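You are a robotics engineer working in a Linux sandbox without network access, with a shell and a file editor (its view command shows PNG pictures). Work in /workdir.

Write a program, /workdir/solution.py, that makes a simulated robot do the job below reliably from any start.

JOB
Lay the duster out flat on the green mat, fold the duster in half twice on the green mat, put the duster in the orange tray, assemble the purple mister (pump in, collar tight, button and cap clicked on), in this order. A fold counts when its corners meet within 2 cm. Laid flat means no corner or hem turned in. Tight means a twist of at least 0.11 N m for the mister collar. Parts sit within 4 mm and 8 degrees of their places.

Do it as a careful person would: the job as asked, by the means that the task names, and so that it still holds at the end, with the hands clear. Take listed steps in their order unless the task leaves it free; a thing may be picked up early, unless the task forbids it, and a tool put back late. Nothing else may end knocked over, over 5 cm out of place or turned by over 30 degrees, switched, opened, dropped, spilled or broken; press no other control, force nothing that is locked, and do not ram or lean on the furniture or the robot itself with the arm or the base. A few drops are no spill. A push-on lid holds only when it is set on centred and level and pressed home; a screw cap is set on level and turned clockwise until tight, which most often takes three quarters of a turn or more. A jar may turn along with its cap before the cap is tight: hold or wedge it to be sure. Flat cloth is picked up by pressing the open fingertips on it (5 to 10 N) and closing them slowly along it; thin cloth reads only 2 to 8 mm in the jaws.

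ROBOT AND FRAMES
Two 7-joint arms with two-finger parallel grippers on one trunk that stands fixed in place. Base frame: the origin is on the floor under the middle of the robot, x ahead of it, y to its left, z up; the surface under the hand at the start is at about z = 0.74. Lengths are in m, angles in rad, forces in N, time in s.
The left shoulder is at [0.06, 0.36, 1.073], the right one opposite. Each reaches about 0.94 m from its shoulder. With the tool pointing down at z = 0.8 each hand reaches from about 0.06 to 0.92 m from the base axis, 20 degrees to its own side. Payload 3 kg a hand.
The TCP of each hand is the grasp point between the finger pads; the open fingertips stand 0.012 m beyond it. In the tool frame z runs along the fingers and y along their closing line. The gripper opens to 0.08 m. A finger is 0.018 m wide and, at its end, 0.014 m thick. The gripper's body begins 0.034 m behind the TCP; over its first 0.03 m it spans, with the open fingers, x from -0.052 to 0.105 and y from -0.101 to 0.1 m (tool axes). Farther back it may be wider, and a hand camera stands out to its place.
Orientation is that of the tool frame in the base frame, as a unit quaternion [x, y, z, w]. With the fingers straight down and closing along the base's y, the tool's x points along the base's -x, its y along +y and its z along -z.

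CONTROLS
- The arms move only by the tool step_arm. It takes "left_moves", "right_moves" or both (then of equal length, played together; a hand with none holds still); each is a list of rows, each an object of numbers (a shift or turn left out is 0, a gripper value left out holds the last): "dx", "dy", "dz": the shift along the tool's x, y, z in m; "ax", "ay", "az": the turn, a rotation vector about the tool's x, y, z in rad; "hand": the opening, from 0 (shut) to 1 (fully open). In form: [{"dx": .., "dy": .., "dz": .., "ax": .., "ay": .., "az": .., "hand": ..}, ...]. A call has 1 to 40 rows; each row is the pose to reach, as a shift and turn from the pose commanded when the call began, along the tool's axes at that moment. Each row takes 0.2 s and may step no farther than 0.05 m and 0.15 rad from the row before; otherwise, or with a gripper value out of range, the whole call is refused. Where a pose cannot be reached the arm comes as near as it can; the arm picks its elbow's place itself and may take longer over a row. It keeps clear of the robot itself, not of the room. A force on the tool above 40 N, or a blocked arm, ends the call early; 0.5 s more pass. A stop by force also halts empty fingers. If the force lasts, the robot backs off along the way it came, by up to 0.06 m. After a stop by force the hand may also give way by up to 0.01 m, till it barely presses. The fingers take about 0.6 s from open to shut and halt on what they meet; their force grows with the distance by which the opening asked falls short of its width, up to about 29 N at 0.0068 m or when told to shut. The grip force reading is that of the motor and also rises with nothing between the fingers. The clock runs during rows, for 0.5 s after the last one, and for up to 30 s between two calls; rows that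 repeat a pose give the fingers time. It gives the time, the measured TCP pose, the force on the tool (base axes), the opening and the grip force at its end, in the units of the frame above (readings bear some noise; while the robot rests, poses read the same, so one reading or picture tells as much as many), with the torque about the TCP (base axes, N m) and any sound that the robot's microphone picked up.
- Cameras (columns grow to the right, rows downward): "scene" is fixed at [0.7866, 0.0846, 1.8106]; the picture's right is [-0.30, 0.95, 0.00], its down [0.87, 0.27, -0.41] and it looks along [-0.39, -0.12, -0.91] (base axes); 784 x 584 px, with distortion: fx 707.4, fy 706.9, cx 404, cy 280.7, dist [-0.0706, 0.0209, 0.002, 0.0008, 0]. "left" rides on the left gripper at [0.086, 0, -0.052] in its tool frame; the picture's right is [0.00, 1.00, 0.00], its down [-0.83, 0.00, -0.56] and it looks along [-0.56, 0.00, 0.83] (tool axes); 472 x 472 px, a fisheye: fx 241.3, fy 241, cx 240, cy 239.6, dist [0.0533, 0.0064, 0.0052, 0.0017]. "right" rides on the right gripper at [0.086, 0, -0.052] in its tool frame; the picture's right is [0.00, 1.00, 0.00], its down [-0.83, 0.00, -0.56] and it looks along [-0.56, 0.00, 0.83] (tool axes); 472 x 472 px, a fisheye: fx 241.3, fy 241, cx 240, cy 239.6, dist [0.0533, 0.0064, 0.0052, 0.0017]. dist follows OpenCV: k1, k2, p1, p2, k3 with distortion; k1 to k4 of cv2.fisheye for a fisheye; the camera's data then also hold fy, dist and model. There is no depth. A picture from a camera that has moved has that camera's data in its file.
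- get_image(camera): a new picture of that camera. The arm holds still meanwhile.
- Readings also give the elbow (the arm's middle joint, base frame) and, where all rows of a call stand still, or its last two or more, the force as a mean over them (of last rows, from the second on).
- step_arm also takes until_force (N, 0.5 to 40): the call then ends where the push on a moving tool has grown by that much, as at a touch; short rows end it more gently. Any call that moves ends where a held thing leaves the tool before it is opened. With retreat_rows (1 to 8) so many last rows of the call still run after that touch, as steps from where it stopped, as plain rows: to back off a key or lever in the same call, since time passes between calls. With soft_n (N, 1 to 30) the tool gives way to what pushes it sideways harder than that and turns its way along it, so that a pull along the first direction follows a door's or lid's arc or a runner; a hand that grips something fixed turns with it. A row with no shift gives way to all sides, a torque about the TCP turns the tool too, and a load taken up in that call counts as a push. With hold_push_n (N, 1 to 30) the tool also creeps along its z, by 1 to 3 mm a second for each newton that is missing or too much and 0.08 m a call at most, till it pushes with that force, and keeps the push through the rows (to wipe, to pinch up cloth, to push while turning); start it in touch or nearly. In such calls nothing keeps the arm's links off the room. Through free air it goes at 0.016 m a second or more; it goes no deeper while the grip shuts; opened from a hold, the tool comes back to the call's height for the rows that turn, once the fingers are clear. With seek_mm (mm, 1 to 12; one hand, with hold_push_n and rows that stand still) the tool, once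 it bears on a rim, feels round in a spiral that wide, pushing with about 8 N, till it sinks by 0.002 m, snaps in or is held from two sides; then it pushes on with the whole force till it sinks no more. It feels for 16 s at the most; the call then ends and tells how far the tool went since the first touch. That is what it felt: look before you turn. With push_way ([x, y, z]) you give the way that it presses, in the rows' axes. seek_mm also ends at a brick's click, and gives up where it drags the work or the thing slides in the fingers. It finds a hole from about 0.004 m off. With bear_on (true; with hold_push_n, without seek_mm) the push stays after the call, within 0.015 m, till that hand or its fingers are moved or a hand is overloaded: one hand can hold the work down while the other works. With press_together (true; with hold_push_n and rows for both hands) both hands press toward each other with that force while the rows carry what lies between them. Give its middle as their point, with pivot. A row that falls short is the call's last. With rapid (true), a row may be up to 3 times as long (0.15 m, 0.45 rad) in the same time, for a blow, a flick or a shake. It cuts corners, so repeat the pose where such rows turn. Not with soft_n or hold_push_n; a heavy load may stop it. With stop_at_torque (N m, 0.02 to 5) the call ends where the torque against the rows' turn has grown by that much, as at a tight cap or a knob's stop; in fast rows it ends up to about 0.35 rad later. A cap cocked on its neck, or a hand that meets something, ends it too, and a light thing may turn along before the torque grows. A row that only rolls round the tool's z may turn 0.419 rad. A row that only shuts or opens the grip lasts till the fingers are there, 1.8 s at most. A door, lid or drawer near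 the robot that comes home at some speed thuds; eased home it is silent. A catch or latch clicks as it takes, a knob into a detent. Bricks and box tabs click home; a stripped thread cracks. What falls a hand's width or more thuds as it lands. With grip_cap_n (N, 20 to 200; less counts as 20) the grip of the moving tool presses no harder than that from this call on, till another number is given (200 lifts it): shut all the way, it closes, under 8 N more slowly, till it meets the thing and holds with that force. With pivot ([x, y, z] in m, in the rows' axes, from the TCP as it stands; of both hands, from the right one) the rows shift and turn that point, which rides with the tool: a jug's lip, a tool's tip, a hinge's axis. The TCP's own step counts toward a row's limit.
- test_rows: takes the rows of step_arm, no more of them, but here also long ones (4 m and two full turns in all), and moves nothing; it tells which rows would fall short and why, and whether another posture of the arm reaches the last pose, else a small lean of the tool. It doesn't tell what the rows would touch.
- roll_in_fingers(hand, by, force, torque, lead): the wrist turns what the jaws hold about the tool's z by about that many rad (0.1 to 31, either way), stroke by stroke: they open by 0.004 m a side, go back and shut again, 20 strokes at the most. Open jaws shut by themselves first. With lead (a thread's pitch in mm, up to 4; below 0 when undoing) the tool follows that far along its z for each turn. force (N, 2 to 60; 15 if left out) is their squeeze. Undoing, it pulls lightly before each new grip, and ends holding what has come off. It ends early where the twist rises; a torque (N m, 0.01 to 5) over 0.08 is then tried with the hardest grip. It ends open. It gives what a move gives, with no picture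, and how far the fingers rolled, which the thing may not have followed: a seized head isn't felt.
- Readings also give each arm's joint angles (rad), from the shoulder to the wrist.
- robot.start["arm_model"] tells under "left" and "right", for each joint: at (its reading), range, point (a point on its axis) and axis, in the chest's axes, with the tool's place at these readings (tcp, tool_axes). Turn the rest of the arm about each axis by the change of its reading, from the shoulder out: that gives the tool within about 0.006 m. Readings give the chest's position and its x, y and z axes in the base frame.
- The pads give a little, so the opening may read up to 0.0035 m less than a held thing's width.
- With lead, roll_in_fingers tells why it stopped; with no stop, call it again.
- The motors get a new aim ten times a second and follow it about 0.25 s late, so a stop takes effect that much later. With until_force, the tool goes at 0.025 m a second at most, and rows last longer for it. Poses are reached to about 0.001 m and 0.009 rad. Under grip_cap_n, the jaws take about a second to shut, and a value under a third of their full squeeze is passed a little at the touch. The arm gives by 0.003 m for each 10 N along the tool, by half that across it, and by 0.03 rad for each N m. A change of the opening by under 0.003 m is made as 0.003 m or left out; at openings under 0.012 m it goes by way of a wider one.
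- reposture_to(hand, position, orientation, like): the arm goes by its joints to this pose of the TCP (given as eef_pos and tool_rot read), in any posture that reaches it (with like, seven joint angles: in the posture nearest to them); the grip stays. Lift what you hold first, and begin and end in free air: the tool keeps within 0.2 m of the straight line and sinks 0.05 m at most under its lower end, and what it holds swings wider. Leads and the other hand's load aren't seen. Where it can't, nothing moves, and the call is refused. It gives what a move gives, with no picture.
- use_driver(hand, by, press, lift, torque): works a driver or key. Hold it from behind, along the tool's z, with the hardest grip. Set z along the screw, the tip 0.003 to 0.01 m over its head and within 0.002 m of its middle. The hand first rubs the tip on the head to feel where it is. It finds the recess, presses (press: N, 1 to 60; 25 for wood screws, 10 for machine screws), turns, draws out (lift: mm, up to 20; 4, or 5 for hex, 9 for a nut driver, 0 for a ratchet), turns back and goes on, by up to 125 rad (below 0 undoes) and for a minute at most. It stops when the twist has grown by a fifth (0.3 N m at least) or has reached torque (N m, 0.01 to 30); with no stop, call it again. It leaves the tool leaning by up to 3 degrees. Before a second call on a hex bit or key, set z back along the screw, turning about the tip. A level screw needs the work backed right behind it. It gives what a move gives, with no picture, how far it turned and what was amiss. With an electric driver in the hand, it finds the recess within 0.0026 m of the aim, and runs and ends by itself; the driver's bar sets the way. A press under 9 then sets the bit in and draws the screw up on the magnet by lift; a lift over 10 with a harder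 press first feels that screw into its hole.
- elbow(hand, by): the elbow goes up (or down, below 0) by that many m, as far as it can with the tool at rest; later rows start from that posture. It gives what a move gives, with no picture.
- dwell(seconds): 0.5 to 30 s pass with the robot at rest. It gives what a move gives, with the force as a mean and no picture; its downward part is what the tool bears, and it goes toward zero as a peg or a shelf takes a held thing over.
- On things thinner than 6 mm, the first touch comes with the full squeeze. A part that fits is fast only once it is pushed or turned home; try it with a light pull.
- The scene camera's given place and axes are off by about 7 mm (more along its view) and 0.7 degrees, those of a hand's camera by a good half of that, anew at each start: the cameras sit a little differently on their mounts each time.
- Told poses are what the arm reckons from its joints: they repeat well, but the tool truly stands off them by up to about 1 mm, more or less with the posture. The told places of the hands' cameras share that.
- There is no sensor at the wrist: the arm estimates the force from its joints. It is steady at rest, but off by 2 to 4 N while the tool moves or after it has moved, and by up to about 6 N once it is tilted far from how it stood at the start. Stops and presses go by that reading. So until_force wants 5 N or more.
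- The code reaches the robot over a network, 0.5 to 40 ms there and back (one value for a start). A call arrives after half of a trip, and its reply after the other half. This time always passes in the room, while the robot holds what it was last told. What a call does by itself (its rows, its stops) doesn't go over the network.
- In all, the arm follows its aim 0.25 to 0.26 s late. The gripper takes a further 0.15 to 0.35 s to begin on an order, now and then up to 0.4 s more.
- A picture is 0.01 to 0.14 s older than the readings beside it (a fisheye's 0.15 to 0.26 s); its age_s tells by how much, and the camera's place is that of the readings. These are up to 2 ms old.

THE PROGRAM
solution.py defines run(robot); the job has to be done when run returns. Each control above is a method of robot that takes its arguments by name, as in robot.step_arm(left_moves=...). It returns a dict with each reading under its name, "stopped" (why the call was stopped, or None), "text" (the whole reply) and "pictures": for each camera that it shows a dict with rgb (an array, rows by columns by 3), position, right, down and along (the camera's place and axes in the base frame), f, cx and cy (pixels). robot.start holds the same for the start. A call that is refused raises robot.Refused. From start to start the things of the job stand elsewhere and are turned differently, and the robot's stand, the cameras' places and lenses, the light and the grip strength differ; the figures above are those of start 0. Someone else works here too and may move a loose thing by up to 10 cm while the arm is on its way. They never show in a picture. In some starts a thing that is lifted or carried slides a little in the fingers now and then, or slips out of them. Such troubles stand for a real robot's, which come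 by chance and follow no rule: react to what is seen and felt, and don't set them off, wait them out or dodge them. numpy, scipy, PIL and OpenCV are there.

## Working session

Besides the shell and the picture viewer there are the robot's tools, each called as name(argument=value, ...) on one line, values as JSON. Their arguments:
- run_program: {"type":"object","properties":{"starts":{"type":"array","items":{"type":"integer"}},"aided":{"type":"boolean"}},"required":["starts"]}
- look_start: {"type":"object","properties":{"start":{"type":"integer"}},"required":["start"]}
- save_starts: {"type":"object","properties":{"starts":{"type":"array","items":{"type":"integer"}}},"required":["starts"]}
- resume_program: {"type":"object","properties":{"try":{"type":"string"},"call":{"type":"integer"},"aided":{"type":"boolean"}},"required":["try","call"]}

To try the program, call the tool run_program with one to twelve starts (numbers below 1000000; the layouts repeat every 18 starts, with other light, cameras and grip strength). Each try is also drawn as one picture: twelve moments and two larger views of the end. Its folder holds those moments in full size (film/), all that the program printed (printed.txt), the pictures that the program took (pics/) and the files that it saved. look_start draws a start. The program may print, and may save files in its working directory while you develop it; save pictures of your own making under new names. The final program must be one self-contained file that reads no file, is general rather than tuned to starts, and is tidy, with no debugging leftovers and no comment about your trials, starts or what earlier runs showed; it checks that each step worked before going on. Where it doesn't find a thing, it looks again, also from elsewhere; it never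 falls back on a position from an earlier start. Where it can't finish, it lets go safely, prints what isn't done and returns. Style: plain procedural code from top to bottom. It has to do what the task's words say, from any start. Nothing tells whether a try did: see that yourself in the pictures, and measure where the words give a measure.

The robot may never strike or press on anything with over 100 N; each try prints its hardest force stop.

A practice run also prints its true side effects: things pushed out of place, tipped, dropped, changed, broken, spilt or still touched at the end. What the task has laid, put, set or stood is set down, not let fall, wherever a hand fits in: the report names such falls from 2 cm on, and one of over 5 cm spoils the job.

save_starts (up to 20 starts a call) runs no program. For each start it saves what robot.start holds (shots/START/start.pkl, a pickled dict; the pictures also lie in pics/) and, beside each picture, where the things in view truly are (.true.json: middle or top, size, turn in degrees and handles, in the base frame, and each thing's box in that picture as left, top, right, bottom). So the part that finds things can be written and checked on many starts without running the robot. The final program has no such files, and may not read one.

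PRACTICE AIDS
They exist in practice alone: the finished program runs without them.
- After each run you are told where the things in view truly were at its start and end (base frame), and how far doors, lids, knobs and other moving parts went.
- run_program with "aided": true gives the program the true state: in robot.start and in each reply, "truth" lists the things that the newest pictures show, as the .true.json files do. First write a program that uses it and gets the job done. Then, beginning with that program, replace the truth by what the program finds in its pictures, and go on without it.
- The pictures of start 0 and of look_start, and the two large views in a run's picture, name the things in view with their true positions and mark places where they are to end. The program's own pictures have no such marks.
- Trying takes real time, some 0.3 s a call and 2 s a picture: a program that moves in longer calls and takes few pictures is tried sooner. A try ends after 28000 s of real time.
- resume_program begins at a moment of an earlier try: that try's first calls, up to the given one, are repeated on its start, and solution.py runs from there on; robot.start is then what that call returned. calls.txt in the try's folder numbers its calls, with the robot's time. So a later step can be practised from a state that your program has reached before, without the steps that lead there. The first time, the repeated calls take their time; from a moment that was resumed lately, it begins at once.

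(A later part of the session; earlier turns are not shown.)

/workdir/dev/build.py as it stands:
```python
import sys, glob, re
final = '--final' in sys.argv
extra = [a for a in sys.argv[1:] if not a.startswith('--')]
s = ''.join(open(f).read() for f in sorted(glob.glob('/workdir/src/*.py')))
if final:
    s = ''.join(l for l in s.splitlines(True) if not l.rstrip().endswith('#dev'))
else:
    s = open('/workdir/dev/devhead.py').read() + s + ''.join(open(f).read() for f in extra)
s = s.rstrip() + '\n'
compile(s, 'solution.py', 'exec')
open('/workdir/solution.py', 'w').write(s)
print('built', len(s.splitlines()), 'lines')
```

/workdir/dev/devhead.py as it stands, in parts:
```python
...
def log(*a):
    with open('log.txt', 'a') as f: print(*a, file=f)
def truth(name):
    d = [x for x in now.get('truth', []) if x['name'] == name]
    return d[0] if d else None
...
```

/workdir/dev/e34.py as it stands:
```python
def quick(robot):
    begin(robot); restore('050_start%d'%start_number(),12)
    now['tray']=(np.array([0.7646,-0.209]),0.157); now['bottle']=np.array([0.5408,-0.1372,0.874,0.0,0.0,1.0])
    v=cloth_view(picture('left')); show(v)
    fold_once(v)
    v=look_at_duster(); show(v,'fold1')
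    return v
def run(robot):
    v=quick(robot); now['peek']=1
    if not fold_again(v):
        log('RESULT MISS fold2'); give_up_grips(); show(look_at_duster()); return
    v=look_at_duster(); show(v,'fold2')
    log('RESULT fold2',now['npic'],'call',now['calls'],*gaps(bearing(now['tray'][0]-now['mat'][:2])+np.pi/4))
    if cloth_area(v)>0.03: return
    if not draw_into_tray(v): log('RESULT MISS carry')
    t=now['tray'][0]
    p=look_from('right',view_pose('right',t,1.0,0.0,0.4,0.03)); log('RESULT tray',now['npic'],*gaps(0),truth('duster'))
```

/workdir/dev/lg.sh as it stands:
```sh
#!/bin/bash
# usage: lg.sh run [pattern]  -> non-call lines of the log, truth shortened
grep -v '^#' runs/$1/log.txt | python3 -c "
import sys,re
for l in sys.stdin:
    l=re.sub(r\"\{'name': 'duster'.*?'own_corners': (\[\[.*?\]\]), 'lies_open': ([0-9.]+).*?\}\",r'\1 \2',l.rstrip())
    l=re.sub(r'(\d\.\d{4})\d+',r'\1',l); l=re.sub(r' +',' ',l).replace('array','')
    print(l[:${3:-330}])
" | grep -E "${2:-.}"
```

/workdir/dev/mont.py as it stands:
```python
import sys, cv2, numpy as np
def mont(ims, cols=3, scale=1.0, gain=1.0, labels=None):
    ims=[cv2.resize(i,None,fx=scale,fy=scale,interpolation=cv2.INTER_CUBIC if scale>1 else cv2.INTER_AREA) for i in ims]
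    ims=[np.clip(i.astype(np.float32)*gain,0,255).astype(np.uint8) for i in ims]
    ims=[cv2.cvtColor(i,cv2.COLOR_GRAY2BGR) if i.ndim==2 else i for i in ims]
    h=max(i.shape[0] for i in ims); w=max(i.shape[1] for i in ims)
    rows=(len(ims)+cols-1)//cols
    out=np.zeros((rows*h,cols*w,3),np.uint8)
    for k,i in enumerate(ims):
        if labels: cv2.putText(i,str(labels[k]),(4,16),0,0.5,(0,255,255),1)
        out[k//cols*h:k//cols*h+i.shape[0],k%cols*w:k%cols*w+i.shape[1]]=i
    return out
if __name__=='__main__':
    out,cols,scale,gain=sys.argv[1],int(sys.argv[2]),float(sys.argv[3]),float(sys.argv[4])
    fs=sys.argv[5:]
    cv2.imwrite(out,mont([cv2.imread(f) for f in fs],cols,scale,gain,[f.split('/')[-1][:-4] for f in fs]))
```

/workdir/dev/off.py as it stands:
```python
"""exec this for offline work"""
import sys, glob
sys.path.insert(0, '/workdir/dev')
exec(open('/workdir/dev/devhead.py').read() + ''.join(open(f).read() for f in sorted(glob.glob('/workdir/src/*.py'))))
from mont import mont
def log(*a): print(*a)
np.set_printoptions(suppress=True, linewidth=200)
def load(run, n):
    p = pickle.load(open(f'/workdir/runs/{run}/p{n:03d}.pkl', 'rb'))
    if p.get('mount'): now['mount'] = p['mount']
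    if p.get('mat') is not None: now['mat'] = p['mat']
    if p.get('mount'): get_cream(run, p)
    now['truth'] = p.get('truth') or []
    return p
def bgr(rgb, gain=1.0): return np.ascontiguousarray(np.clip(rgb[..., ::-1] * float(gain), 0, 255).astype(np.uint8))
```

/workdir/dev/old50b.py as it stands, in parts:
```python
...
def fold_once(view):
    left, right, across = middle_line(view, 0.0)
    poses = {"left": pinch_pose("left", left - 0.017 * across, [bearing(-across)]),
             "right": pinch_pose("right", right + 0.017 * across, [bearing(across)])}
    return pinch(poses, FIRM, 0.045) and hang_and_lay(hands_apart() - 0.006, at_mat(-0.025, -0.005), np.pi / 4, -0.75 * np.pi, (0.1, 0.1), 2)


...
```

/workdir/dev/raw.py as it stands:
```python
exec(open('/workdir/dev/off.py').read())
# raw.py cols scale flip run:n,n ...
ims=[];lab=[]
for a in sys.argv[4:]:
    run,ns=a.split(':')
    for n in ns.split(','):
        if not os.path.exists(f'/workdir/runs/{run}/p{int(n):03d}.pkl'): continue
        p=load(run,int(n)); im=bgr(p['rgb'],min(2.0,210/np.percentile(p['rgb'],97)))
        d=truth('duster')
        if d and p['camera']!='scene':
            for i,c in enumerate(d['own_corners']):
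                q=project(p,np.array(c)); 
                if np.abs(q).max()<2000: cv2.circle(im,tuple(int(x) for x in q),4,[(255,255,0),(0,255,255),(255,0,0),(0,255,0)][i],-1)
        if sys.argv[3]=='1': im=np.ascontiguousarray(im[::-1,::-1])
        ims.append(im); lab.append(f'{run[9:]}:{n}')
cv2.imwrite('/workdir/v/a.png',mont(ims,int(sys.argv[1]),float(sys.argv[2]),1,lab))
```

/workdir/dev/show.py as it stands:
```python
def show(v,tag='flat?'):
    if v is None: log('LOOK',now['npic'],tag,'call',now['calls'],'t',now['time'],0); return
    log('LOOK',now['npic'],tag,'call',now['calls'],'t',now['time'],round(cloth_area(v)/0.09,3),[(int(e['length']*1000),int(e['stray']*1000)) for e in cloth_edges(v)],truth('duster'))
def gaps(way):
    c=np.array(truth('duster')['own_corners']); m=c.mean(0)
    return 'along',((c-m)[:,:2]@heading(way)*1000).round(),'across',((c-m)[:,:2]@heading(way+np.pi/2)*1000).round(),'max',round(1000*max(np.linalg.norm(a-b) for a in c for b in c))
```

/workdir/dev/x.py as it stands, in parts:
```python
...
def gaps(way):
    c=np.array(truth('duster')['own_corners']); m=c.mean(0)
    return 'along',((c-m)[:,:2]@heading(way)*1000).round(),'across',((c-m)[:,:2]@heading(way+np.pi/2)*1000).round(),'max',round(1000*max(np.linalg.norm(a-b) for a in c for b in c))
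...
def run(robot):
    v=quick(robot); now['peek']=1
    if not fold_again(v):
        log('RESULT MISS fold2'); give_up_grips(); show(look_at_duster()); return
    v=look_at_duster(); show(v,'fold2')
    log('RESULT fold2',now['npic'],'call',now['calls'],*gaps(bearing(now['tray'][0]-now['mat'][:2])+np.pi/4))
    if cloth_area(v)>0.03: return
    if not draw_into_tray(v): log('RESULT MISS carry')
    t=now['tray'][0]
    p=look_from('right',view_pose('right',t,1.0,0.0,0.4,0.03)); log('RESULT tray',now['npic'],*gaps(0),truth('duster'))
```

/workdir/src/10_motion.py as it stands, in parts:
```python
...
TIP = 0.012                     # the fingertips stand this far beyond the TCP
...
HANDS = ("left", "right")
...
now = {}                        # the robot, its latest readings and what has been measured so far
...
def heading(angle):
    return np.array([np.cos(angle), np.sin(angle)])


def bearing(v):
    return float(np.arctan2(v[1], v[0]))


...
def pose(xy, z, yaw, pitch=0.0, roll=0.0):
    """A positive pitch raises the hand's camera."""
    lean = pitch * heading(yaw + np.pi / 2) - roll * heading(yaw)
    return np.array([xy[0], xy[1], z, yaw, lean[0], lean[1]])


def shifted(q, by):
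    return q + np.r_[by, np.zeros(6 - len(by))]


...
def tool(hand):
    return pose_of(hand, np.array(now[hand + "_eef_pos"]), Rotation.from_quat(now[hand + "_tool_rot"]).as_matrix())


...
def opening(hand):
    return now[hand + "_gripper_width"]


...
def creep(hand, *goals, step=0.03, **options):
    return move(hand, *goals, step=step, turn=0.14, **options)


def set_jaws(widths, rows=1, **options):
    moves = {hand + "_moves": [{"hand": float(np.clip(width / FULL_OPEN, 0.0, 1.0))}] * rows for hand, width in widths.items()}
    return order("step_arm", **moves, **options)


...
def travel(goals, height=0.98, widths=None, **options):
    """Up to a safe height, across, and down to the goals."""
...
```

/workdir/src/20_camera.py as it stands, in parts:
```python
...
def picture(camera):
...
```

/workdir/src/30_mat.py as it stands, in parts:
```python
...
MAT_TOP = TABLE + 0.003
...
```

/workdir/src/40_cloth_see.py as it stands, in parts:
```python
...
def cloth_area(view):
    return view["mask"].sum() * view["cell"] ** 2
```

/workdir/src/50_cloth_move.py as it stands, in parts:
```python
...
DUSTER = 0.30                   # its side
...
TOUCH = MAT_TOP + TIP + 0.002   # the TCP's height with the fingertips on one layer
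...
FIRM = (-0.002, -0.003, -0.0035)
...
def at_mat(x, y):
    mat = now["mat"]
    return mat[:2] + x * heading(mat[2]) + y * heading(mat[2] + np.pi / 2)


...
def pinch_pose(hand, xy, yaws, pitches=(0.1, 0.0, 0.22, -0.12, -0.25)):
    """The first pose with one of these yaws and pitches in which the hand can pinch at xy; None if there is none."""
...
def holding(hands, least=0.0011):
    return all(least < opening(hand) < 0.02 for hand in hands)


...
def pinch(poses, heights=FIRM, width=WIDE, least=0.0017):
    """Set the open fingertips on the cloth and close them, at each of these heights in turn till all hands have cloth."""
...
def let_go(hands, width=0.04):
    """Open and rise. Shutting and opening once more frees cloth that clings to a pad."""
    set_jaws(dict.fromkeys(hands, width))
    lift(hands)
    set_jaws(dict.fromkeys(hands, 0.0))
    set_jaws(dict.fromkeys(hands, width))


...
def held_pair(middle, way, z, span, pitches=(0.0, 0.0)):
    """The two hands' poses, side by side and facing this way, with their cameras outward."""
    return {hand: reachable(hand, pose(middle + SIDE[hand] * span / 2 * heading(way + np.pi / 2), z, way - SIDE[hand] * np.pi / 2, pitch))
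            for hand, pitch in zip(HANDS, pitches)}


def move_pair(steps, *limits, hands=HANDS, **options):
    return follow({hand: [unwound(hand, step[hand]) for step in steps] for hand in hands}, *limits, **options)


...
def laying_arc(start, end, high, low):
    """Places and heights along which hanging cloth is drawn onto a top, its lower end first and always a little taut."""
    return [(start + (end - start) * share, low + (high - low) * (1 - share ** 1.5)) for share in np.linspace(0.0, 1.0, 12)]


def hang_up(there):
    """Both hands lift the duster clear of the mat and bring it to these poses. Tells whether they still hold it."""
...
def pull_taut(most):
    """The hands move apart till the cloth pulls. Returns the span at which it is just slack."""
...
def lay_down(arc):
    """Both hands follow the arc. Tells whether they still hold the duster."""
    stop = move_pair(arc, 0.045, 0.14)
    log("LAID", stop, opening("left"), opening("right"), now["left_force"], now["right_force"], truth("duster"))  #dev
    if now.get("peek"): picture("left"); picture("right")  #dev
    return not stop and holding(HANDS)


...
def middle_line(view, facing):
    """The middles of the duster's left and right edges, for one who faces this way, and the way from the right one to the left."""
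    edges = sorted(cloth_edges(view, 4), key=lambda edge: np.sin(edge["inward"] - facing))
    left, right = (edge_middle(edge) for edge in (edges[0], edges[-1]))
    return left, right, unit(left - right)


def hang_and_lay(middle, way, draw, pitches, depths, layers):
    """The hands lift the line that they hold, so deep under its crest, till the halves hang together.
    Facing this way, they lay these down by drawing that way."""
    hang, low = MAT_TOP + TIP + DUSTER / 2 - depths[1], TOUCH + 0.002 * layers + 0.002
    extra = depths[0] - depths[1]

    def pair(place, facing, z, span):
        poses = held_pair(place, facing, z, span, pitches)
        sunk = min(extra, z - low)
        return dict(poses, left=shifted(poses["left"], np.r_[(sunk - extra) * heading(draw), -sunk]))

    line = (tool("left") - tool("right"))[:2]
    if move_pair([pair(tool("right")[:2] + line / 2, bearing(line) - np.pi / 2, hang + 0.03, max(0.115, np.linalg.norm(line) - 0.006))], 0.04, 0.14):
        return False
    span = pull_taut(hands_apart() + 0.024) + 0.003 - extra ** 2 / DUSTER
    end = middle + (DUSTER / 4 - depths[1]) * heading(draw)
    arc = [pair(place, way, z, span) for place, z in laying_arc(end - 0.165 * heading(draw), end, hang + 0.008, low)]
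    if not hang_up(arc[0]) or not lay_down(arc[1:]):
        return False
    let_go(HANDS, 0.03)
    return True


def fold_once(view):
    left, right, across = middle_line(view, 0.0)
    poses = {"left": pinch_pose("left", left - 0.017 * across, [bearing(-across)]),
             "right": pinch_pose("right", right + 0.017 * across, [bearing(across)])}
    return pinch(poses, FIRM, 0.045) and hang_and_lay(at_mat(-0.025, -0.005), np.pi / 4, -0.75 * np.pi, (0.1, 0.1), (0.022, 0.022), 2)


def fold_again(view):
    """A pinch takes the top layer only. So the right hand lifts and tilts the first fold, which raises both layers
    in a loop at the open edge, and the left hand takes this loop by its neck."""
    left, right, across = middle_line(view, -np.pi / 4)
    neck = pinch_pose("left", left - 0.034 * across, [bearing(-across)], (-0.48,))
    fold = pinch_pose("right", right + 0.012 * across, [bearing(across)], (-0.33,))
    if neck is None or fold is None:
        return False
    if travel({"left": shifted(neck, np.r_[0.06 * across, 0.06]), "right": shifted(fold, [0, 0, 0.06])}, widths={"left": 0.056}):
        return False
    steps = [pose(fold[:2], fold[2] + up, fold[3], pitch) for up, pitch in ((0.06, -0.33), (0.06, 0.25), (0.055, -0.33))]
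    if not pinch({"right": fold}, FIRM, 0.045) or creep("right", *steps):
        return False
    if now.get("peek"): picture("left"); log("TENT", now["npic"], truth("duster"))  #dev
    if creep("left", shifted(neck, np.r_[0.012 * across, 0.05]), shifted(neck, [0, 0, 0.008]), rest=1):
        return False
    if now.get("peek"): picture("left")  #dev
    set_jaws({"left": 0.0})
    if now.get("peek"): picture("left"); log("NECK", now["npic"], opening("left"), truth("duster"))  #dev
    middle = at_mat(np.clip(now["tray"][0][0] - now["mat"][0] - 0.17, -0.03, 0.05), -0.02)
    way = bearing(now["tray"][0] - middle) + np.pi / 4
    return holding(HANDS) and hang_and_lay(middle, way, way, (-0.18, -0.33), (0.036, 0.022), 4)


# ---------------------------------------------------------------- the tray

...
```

View /workdir/v/a.png

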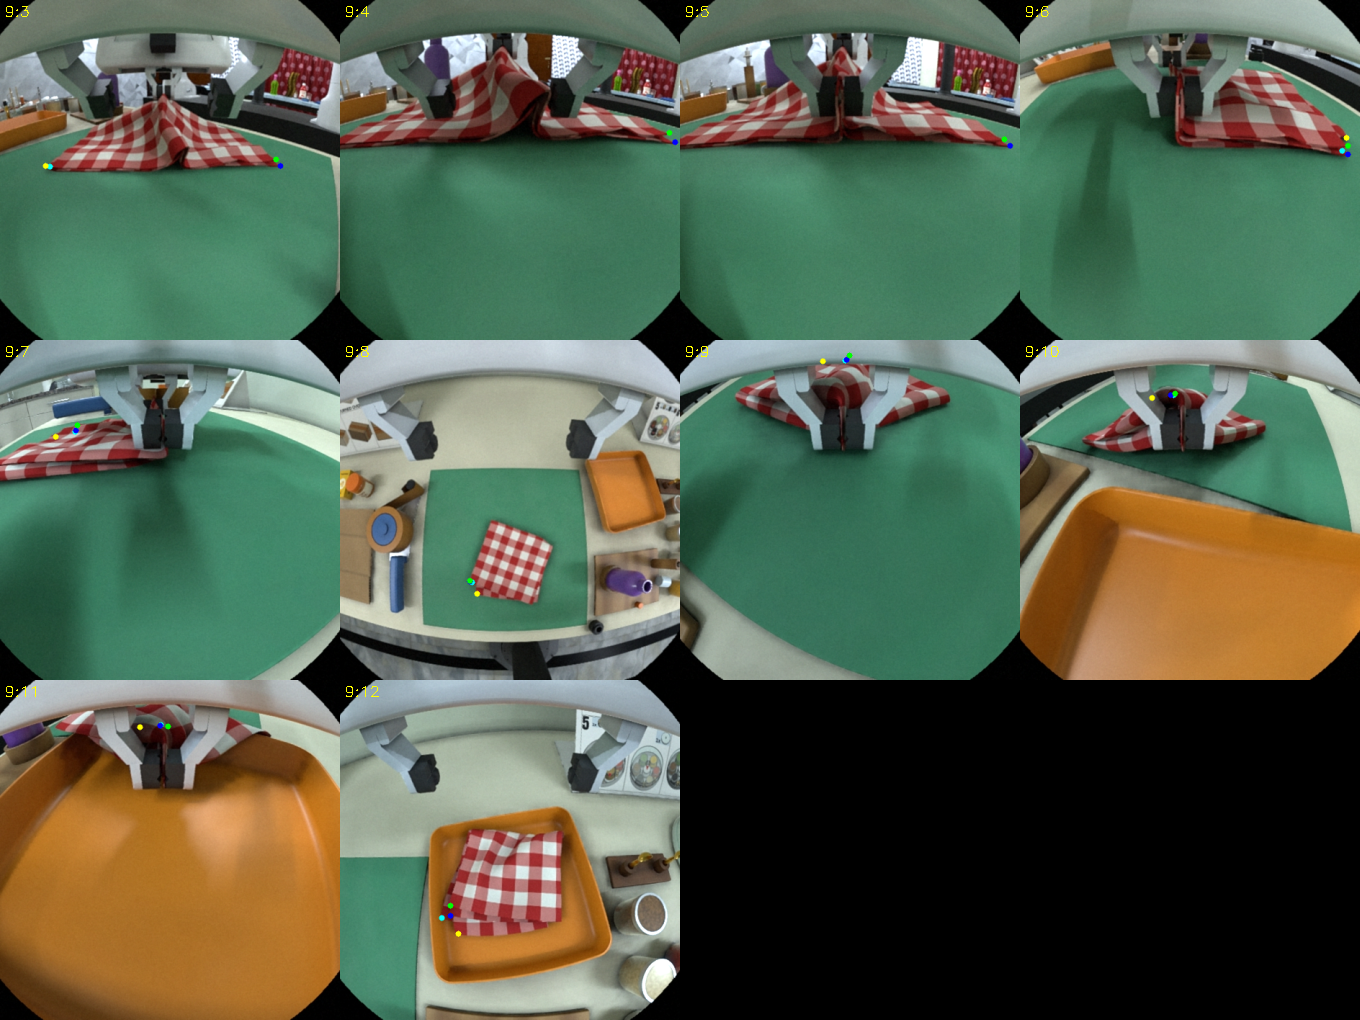

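```bash
cd /workdir
cat > dev/t30.py <<'E'
exec(open('/workdir/dev/off.py').read())
run=sys.argv[1]; ims=[]; z=float(sys.argv[4]); cols=int(sys.argv[5])
for n in map(int,sys.argv[2].split(',')):
    p=load(run,n); im=p['rgb'].astype(np.float32)
    im=(255*(np.clip(im/np.percentile(im,98),0,1))**0.6)
    x0,x1,y0,y1=map(int,sys.argv[3].split(','))
    im=bgr(im)[y0:y1,x0:x1][::-1,::-1]
    ims.append(cv2.resize(im,None,fx=z,fy=z,interpolation=cv2.INTER_CUBIC))
while len(ims)%cols: ims.append(ims[0]*0)
cv2.imwrite("/workdir/v/a.png",np.vstack([np.hstack(ims[i:i+cols]) for i in range(0,len(ims),cols)]))
E
python3 dev/t30.py 055_start9 4,5,6 0,472,245,420 2.2 1
```

```text
(no output)
```

View /workdir/v/a.png

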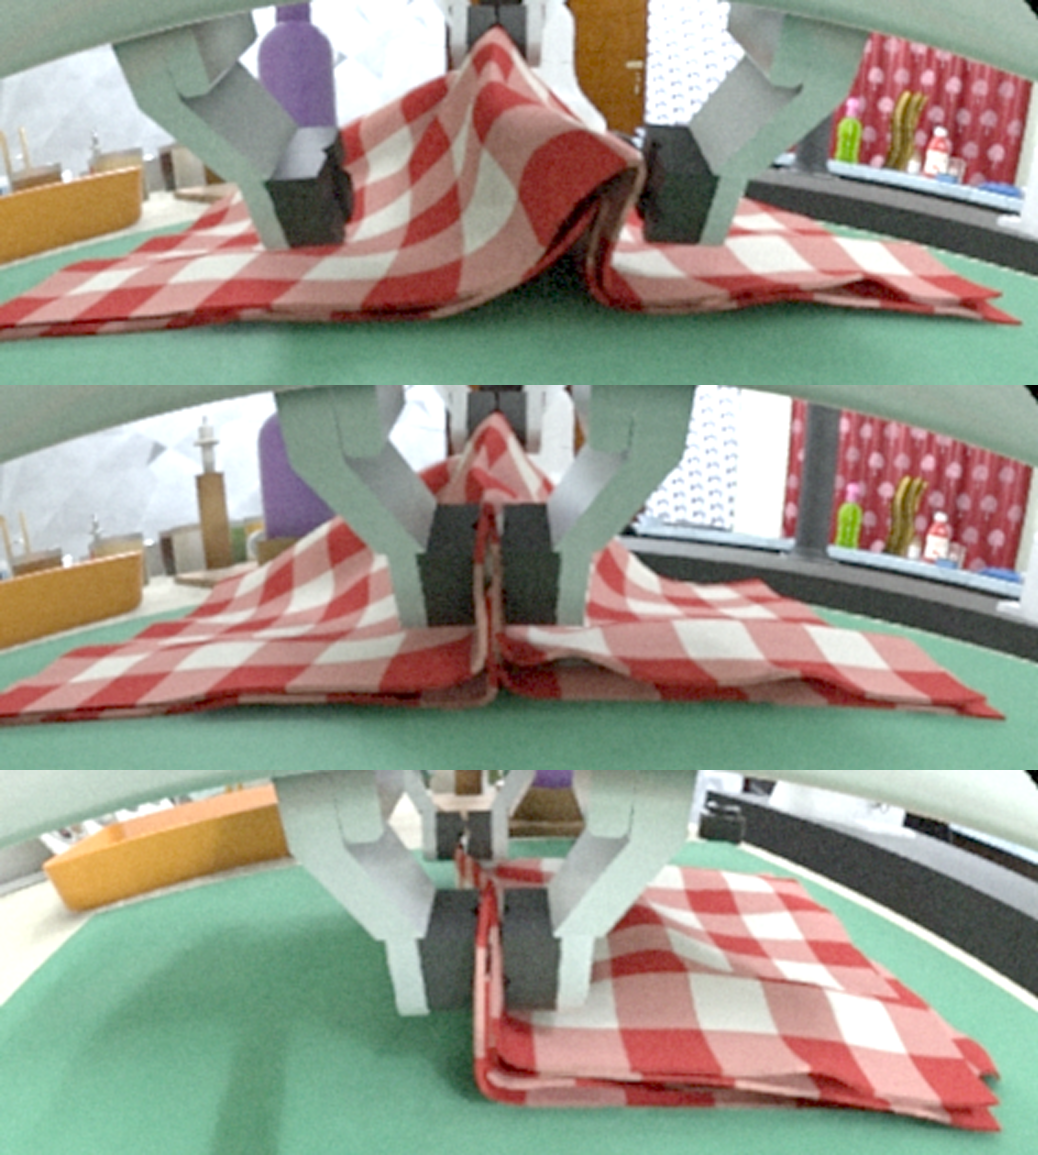

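```bash
cd /workdir; awk '/^TENT/{f=1} /RESULT fold2/{f=0} f' runs/055_start9/log.txt | grep '^#' | sed -E 's/ J\[[^]]*\]//g; s/\| stops so far[^|]*//' | cut -c1-190 | head -12; python3 dev/tops.py 2 1.3 055_start9:2,8
```

```text
#32 t=282.4 (5s)  n5  L [0.6343, 0.1508, 0.7679] [-2.36, -0.34, 0.34] F[0.6, 1.6, 1.0] w0.056 
#33 image left -> p004
#34 t=283.7 (4s)  n1  L [0.6342, 0.1511, 0.7684] [-2.36, -0.34, 0.34] F[-0.4, 2.1, 2.5] w0.0038 
#35 image left -> p005
#36 t=285.8 (7s)  n4  L [0.6369, 0.1536, 0.8972] [-2.35, -0.13, 0.13] F[-0.4, 1.3, 1.1] w0.0037 R [0.5559, 0.0725, 0.9128] [0.79, 0.23, -0.23] F[-0.4, -0.4, -1.4] w0.0019 
#37 t=287.2 (5s)  n4 {'until_force': 5} L [0.6406, 0.1563, 0.896] [-2.35, -0.13, 0.13] F[-1.9, -0.4, 0.5] w0.0037 R [0.5516, 0.068, 0.9139] [0.79, 0.24, -0.23] F[1.9, 1.4, -1.5] w0.0019 | st
#38 t=289.5 (9s)  n9  L [0.5035, 0.19, 0.8765] [-1.85, -0.17, 0.05] F[-0.4, -0.5, 0.8] w0.0037 R [0.4691, 0.0697, 0.8904] [1.29, 0.32, -0.09] F[-0.3, 1.7, -2.1] w0.0019 
#39 t=292.3 (9s)  n11  L [0.6498, 0.1462, 0.77] [-1.85, -0.18, 0.06] F[-1.7, 0.4, 6.3] w0.0042 R [0.6291, 0.024, 0.7684] [1.29, 0.32, -0.09] F[0.6, 1.5, -0.1] w0.0019 
#40 image left -> p006
#41 image right -> p007
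#42 t=295.1 (9s)  n1  L [0.6505, 0.146, 0.7717] [-1.85, -0.18, 0.06] F[0.9, 0.9, 0.4] w0.0299 R [0.629, 0.0238, 0.7669] [1.29, 0.32, -0.09] F[-0.4, 0.0, -0.9] w0.0299 
#43 t=296.7 (4s)  n2  L [0.6493, 0.1469, 0.8487] [-1.85, -0.18, 0.05] F[0.1, 0.5, 0.4] w0.0299 R [0.6288, 0.024, 0.8474] [1.29, 0.32, -0.09] F[-0.2, -0.1, -0.9] w0.0299 
```

View /workdir/v/a.png

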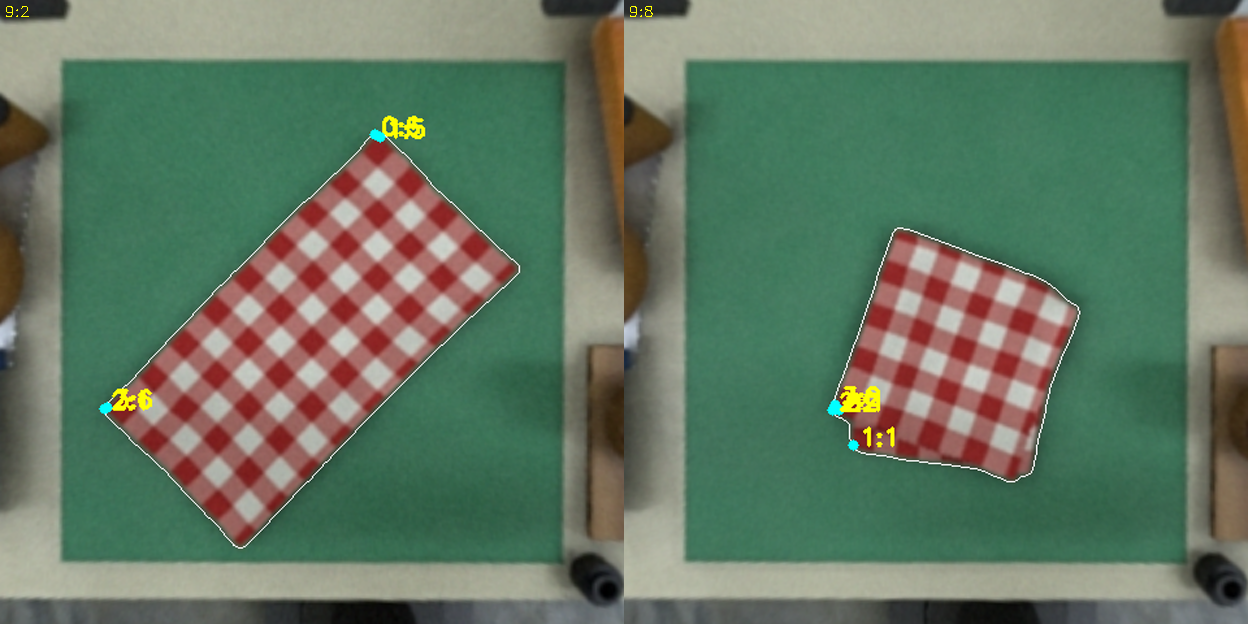

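```bash
cd /workdir; python3 - <<'E'
p='src/50_cloth_move.py'; s=open(p).read()
a=s.index("def hang_and_lay("); b=s.index("def fold_once(")
s=s[:a]+'''def hang_and_lay(middle, way, draw, pitches, layers):
    """The hands lift the line that they hold till the halves hang together. Facing this way, they lay these down by drawing that way."""
    hang, low = MAT_TOP + TIP + DUSTER / 2 - 0.012, TOUCH + 0.002 * layers + 0.002
    line = (tool("left") - tool("right"))[:2]
    span = max(0.115, np.linalg.norm(line) - 0.006)
    if move_pair([held_pair(tool("right")[:2] + line / 2, bearing(line) - np.pi / 2, hang + 0.025, span, pitches)], 0.04, 0.14):
        return False
    span = pull_taut(span + 0.026) + 0.003
    if now.get("peek"): picture("left"); log("HANGS", now["npic"], *gaps(bearing(line) - np.pi / 2), truth("duster"))  #dev
    end = middle + (DUSTER / 4 - 0.022) * heading(draw)
    arc = [held_pair(place, way, z, span, pitches) for place, z in laying_arc(end - 0.165 * heading(draw), end, hang, low)]
    if not hang_up(arc[0]) or not lay_down(arc[1:]):
        return False
    let_go(HANDS, 0.03)
    return True


'''+s[b:]
s=s.replace("(0.1, 0.1), (0.022, 0.022), 2)","(0.1, 0.1), 2)").replace("(-0.18, -0.33), (0.036, 0.022), 4)","(-0.18, -0.33), 4)")
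open(p,'w').write(s)
E
cat dev/show.py dev/mh.py dev/e34.py > dev/x.py; python3 dev/build.py dev/x.py
```

```text
built 1858 lines
```

resume_program(try="050_start9", call=153, aided=true)

```text
start 9: the program ran to its end; ended at 306 s after 53 calls; force stops 0; side effects: none; picture: runs/056_start9/film.png
truly, at the start (base frame, m): duster middle [0.632, 0.084, 0.76], its own corners [[0.596, 0.028, 0.744], [0.551, 0.072, 0.774], [0.686, 0.109, 0.744], [0.741, 0.04, 0.744]], 24% lying open; green mat top [0.625, 0.118, 0.743], turned 90.0 degrees; duster tray top [0.766, -0.209, 0.744], turned -81.0 degrees; mister pump middle [0.559, -0.285, 0.817], turned -90.0 degrees; mister collar middle [0.422, -0.099, 0.752], turned 136.0 degrees; spray button middle [0.459, -0.221, 0.756], turned 178.0 degrees; mister cap middle [0.508, -0.305, 0.762], turned -110.0 degrees; salt pot middle [0.555, -0.375, 0.767], turned 90.0 degrees; turmeric pot middle [0.475, -0.375, 0.767], turned 90.0 degrees; coriander pot middle [0.635, -0.375, 0.767], turned 90.0 degrees; pepper pot middle [0.555, -0.457, 0.767], turned 90.0 degrees; cardamom pot middle [0.475, -0.457, 0.767], turned 90.0 degrees; mister bottle middle [0.54, -0.138, 0.81], turned -90.0 degrees; chilli pot middle [0.635, -0.457, 0.767], turned 90.0 degrees; mister board middle [0.525, -0.2, 0.786], turned -90.0 degrees; cumin pot middle [0.715, -0.375, 0.767], turned 90.0 degrees
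truly, at the end (base frame, m): duster middle [0.563, 0.073, 0.754], its own corners [[0.542, 0.192, 0.744], [0.558, 0.039, 0.744], [0.474, 0.051, 0.744], [0.553, 0.193, 0.75]], 31% lying open; green mat top [0.625, 0.118, 0.743], turned 90.0 degrees; duster tray top [0.766, -0.209, 0.744], turned -81.0 degrees; mister pump middle [0.559, -0.285, 0.817], turned -90.0 degrees; mister collar middle [0.422, -0.099, 0.752], turned 136.0 degrees; spray button middle [0.459, -0.221, 0.756], turned 178.0 degrees; mister cap middle [0.508, -0.305, 0.762], turned -110.0 degrees; turmeric pot middle [0.475, -0.375, 0.767], turned 90.0 degrees; mister bottle middle [0.54, -0.138, 0.81], turned -90.0 degrees; salt pot middle [0.555, -0.375, 0.767], turned 90.0 degrees; cardamom pot middle [0.475, -0.457, 0.767], turned 90.0 degrees; mister board middle [0.525, -0.2, 0.786], turned -90.0 degrees; pepper pot middle [0.555, -0.457, 0.767], turned 90.0 degrees; coriander pot middle [0.635, -0.375, 0.767], turned 90.0 degrees; blue tape gun middle [0.618, 0.384, 0.769], turned 0.0 degrees; chilli pot middle [0.635, -0.457, 0.767], turned 90.0 degrees
truly, parts that move: brown carton right wall turns from 90 (shut) to 0 (open) degrees: 2 at the start, 2 to 2 on the way, 2 at the end; brown carton right top flap turns from 90 (shut) to 0 (open) degrees: -0 at the start, -0 to -0 on the way, -0 at the end; brown carton right bottom flap turns from 90 (shut) to 0 (open) degrees: -0 at the start, -0 to -0 on the way, -0 at the end; brown carton back wall turns from 90 (shut) to 0 (open) degrees: 178 at the start, 178 to 178 on the way, 178 at the end; brown carton back bottom flap turns from 90 (shut) to 0 (open) degrees: 0 at the start, 0 to 0 on the way, 0 at the end; brown carton back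 top flap turns from 90 (shut) to 0 (open) degrees: 0 at the start, 0 to 0 on the way, 0 at the end
```

```bash
cd /workdir; bash dev/lg.sh 056_start9 . 200 | tail -n +6; python3 dev/raw.py 4 0.72 1 056_start9:4,5,6,7,9,13
```

```text
LOOK 2 fold1 call 22 t 264.1 0.521 [(154, 5), (307, 2), (152, 2), (304, 3)] [[0.761, 0.067, 0.748], [0.758, 0.059, 0.748], [0.553, 0.274, 0.744], [0.552, 0.274, 0.749]] 0.51
PINCH -0.002 [('right', 0.7593, 0.0038, 4.2)]
TENT 3 [[0.728, 0.068, 0.746], [0.732, 0.059, 0.749], [0.546, 0.245, 0.744], [0.545, 0.238, 0.75]] 0.42
NECK 5 0.0093 [[0.728, 0.068, 0.746], [0.732, 0.059, 0.749], [0.556, 0.242, 0.744], [0.558, 0.236, 0.749]] 0.41
TAUT 0.1158 0.125 [-1.2, 0.0, 0.8] [1.2, 2.0, -0.9] 0.0093 0.0019
HANGS 6 along [ 2. 48. -50. 0.] across [ 39. -48. -35. 45.] max 111 [[0.649, 0.161, 0.772], [0.617, 0.068, 0.748], [0.559, 0.148, 0.744], [0.652, 0.167, 0.785]] 0.14
READY None 0.0093 0.0019 [[0.512, 0.201, 0.747], [0.558, 0.039, 0.744], [0.488, 0.055, 0.744], [0.512, 0.204, 0.76]] 0.16
LAID None 0.0093 0.0019 [0.2, 0.8, 1.1] [-1.3, 0.1, -0.5] [[0.542, 0.192, 0.744], [0.558, 0.039, 0.744], [0.474, 0.051, 0.744], [0.553, 0.193, 0.75]] 0.29
LOOK 9 fold2 call 53 t 306.2 0.335 [(153, 7), (205, 22), (279, 97)] [[0.542, 0.192, 0.744], [0.558, 0.039, 0.744], [0.474, 0.051, 0.744], [0.553, 0.193, 0.75]] 0.31
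RESULT fold2 9 call 53 along [-18. 54. -28. -8.] across [ 72. -64. -84. 77.] max 163
```

View /workdir/v/a.png

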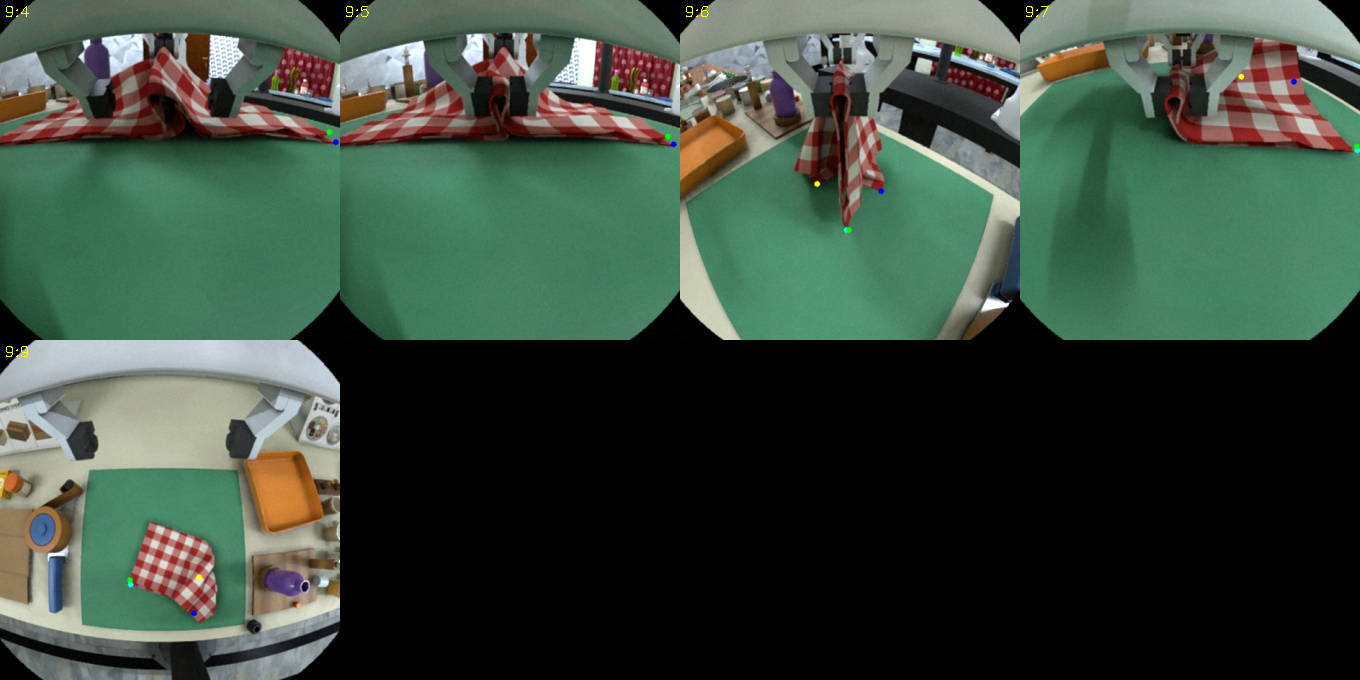

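```bash
cd /workdir; python3 - <<'E'
p='src/50_cloth_move.py'; s=open(p).read()
a=s.index("def hang_and_lay("); b=s.index("# ---------------------------------------------------------------- the tray")
s=s[:a]+'''def hang_and_lay(middle, way, draw, pitches, layers, deeper=0.0):
    """The hands lift the line that they hold (the left one so much deeper under its crest) till the halves hang together.
    Facing this way, they lay these down by drawing that way."""
    hang, low = MAT_TOP + TIP + DUSTER / 2 - 0.014, TOUCH + 0.002 * layers + 0.002

    def pair(place, facing, z, span):
        poses, sunk = held_pair(place, facing, z, span, pitches), min(deeper, z - low)
        return dict(poses, left=shifted(poses["left"], np.r_[(sunk - deeper) * heading(draw), -sunk]))

    line = (tool("left") - tool("right"))[:2]
    span = max(0.115, np.linalg.norm(line) - 0.006)
    if move_pair([pair(tool("right")[:2] + line / 2, bearing(line) - np.pi / 2, hang + 0.025, span)], 0.04, 0.14):
        return False
    span = np.sqrt((pull_taut(span + 0.026) + 0.003) ** 2 - deeper ** 2)
    if now.get("peek"): picture("left"); log("HANGS", now["npic"], *gaps(bearing(line) - np.pi / 2), truth("duster"))  #dev
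    end = middle + (DUSTER / 4 - 0.022) * heading(draw)
    arc = [pair(place, way, z, span) for place, z in laying_arc(end - 0.165 * heading(draw), end, hang, low)]
    if not hang_up(arc[0]) or not lay_down(arc[1:]):
        return False
    let_go(HANDS, 0.03)
    return True


def fold_once(view):
    left, right, across = middle_line(view, 0.0)
    poses = {"left": pinch_pose("left", left - 0.017 * across, [bearing(-across)]),
             "right": pinch_pose("right", right + 0.017 * across, [bearing(across)])}
    return pinch(poses, FIRM, 0.045) and hang_and_lay(at_mat(-0.025, -0.005), np.pi / 4, -0.75 * np.pi, (0.1, 0.1), 2)


def fold_again(view):
    """A pinch takes the top layer only. So the right hand lifts and tilts the first fold, which raises both layers
    in a loop at the open edge, and the left hand takes this loop by its neck."""
    left, right, across = middle_line(view, -np.pi / 4)
    neck = pinch_pose("left", left - 0.044 * across, [bearing(-across)], (-0.48,))
    fold = pinch_pose("right", right + 0.012 * across, [bearing(across)], (-0.33,))
    if neck is None or fold is None:
        return False
    if travel({"left": shifted(neck, np.r_[0.06 * across, 0.06]), "right": shifted(fold, [0, 0, 0.06])}, widths={"left": 0.066}):
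        return False
    steps = [pose(fold[:2] - back * across, fold[2] + up, fold[3], pitch)
             for back, up, pitch in ((0.0, 0.055, -0.33), (0.0, 0.06, 0.25), (0.0, 0.08, 0.25), (0.01, 0.062, -0.33))]
    if not pinch({"right": fold}, FIRM, 0.038) or creep("right", *steps):
        return False
    if now.get("peek"): picture("left"); log("TENT", now["npic"], truth("duster"))  #dev
    if creep("left", shifted(neck, np.r_[0.02 * across, 0.05]), shifted(neck, [0, 0, 0.004]), rest=1):
        return False
    if now.get("peek"): picture("left")  #dev
    set_jaws({"left": 0.0})
    for _ in range(3):
        if opening("left") > 0.0052:
            log("WEDGED", opening("left"))  #dev
            set_jaws({"left": 0.016})
            set_jaws({"left": 0.0})
    if now.get("peek"): picture("left"); log("NECK", now["npic"], opening("left"), truth("duster"))  #dev
    middle = at_mat(np.clip(now["tray"][0][0] - now["mat"][0] - 0.17, -0.03, 0.05), -0.02)
    way = bearing(now["tray"][0] - middle) + np.pi / 4
    return holding(HANDS) and hang_and_lay(middle, way, way, (-0.18, -0.33), 4, 0.018)


'''+s[b:]
open(p,'w').write(s)
s=open('dev/e34.py').read()
s=s.replace("    if cloth_area(v)>0.03: return\n","    if cloth_area(v)>0.03 or gaps(0)[-1]>22: return\n")
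open('dev/e34.py','w').write(s)
E
cat dev/show.py dev/mh.py dev/e34.py > dev/x.py; python3 dev/build.py dev/x.py
```

```text
built 1870 lines
```

resume_program(try="050_start9", call=153, aided=true)

```text
start 9: the program ran to its end; ended at 306 s after 49 calls; force stops 0; side effects: none; picture: runs/057_start9/film.png
truly, at the start (base frame, m): duster middle [0.632, 0.084, 0.76], its own corners [[0.596, 0.028, 0.744], [0.551, 0.072, 0.774], [0.686, 0.109, 0.744], [0.741, 0.04, 0.744]], 24% lying open; green mat top [0.625, 0.118, 0.743], turned 90.0 degrees; duster tray top [0.766, -0.209, 0.744], turned -81.0 degrees; mister pump middle [0.559, -0.285, 0.817], turned -90.0 degrees; mister collar middle [0.422, -0.099, 0.752], turned 136.0 degrees; spray button middle [0.459, -0.221, 0.756], turned 178.0 degrees; mister cap middle [0.508, -0.305, 0.762], turned -110.0 degrees; salt pot middle [0.555, -0.375, 0.767], turned 90.0 degrees; turmeric pot middle [0.475, -0.375, 0.767], turned 90.0 degrees; coriander pot middle [0.635, -0.375, 0.767], turned 90.0 degrees; pepper pot middle [0.555, -0.457, 0.767], turned 90.0 degrees; cardamom pot middle [0.475, -0.457, 0.767], turned 90.0 degrees; mister bottle middle [0.54, -0.138, 0.81], turned -90.0 degrees; chilli pot middle [0.635, -0.457, 0.767], turned 90.0 degrees; mister board middle [0.525, -0.2, 0.786], turned -90.0 degrees; cumin pot middle [0.715, -0.375, 0.767], turned 90.0 degrees
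truly, at the end (base frame, m): duster middle [0.594, 0.137, 0.756], its own corners [[0.667, 0.146, 0.744], [0.657, 0.084, 0.751], [0.652, 0.087, 0.744], [0.637, 0.154, 0.744]], 22% lying open; green mat top [0.625, 0.118, 0.743], turned 90.0 degrees; duster tray top [0.766, -0.209, 0.744], turned -81.0 degrees; mister pump middle [0.559, -0.285, 0.817], turned -90.0 degrees; mister collar middle [0.422, -0.099, 0.752], turned 136.0 degrees; spray button middle [0.459, -0.221, 0.756], turned 178.0 degrees; mister cap middle [0.508, -0.305, 0.762], turned -110.0 degrees; turmeric pot middle [0.475, -0.375, 0.767], turned 90.0 degrees; mister bottle middle [0.54, -0.138, 0.81], turned -90.0 degrees; salt pot middle [0.555, -0.375, 0.767], turned 90.0 degrees; cardamom pot middle [0.475, -0.457, 0.767], turned 90.0 degrees; mister board middle [0.525, -0.2, 0.786], turned -90.0 degrees; pepper pot middle [0.555, -0.457, 0.767], turned 90.0 degrees; coriander pot middle [0.635, -0.375, 0.767], turned 90.0 degrees; blue tape gun middle [0.618, 0.384, 0.769], turned 0.0 degrees; chilli pot middle [0.635, -0.457, 0.767], turned 90.0 degrees
truly, parts that move: brown carton right wall turns from 90 (shut) to 0 (open) degrees: 2 at the start, 2 to 2 on the way, 2 at the end; brown carton right top flap turns from 90 (shut) to 0 (open) degrees: -0 at the start, -0 to -0 on the way, -0 at the end; brown carton right bottom flap turns from 90 (shut) to 0 (open) degrees: -0 at the start, -0 to -0 on the way, -0 at the end; brown carton back wall turns from 90 (shut) to 0 (open) degrees: 178 at the start, 178 to 178 on the way, 178 at the end; brown carton back bottom flap turns from 90 (shut) to 0 (open) degrees: 0 at the start, 0 to 0 on the way, 0 at the end; brown carton back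 top flap turns from 90 (shut) to 0 (open) degrees: 0 at the start, 0 to 0 on the way, 0 at the end; brown carton front bottom flap turns from 90 (shut) to 0 (open) degrees: 0 at the start, 0 to 0 on the way, 0 at the end; brown carton left bottom flap turns from 90 (shut) to 0 (open) degrees: 0 at the start, 0 to 0 on the way, 0 at the end
```

```bash
cd /workdir; bash dev/lg.sh 057_start9 . 200 | tail -n +6; python3 dev/raw.py 4 0.72 1 057_start9:3,4,5,6,7,8,9,13
```

```text
LOOK 2 fold1 call 22 t 264.3 0.52 [(154, 4), (306, 3), (152, 2), (305, 3)] [[0.762, 0.069, 0.748], [0.76, 0.064, 0.748], [0.549, 0.274, 0.744], [0.551, 0.274, 0.749]] 0.51
PINCH -0.002 [('right', 0.7592, 0.0054, 5.6)]
RESULT MISS fold2
LOOK 3 flat? call 49 t 306.5 0.23 [(0, 178)] [[0.667, 0.146, 0.744], [0.657, 0.084, 0.751], [0.652, 0.087, 0.744], [0.637, 0.154, 0.744]] 0.22
```

View /workdir/v/a.png

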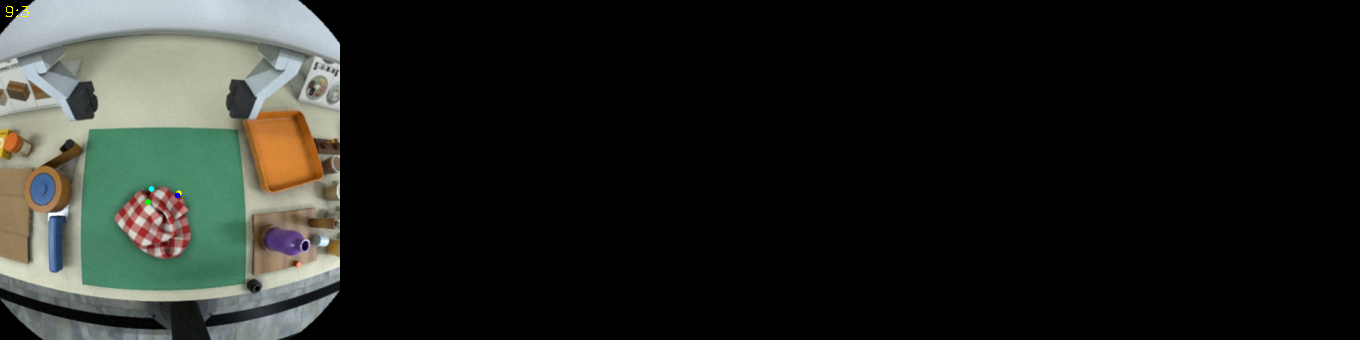

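```bash
cd /workdir; grep -B2 -A0 'RESULT MISS fold2' runs/057_start9/log.txt | cut -c1-500
```

```text
PINCH -0.002 [('right', 0.7592, 0.0054, 5.6)]
#30 t=279.1 (11s)  n13  R [0.5604, 0.0735, 0.8141] [0.77, -0.13, 0.13] F[0.6, 0.3, -1.7] w0.0022 J[0.7, 0.8, -0.0, 1.6, 0.0, 1.0, -0.1] | right hand out of reach, approached as far as the arm can: row 7 (row 7: the arm would meet the other arm; short by 0.001 m and 0.07 rad)
RESULT MISS fold2
```

```bash
cd /workdir; sed -i 's/shifted(neck, np.r_\[0.06 \* across, 0.06\])/shifted(neck, np.r_[0.09 * across, 0.06])/' src/50_cloth_move.py; cat dev/show.py dev/mh.py dev/e34.py > dev/x.py; python3 dev/build.py dev/x.py
```

```text
built 1870 lines
```

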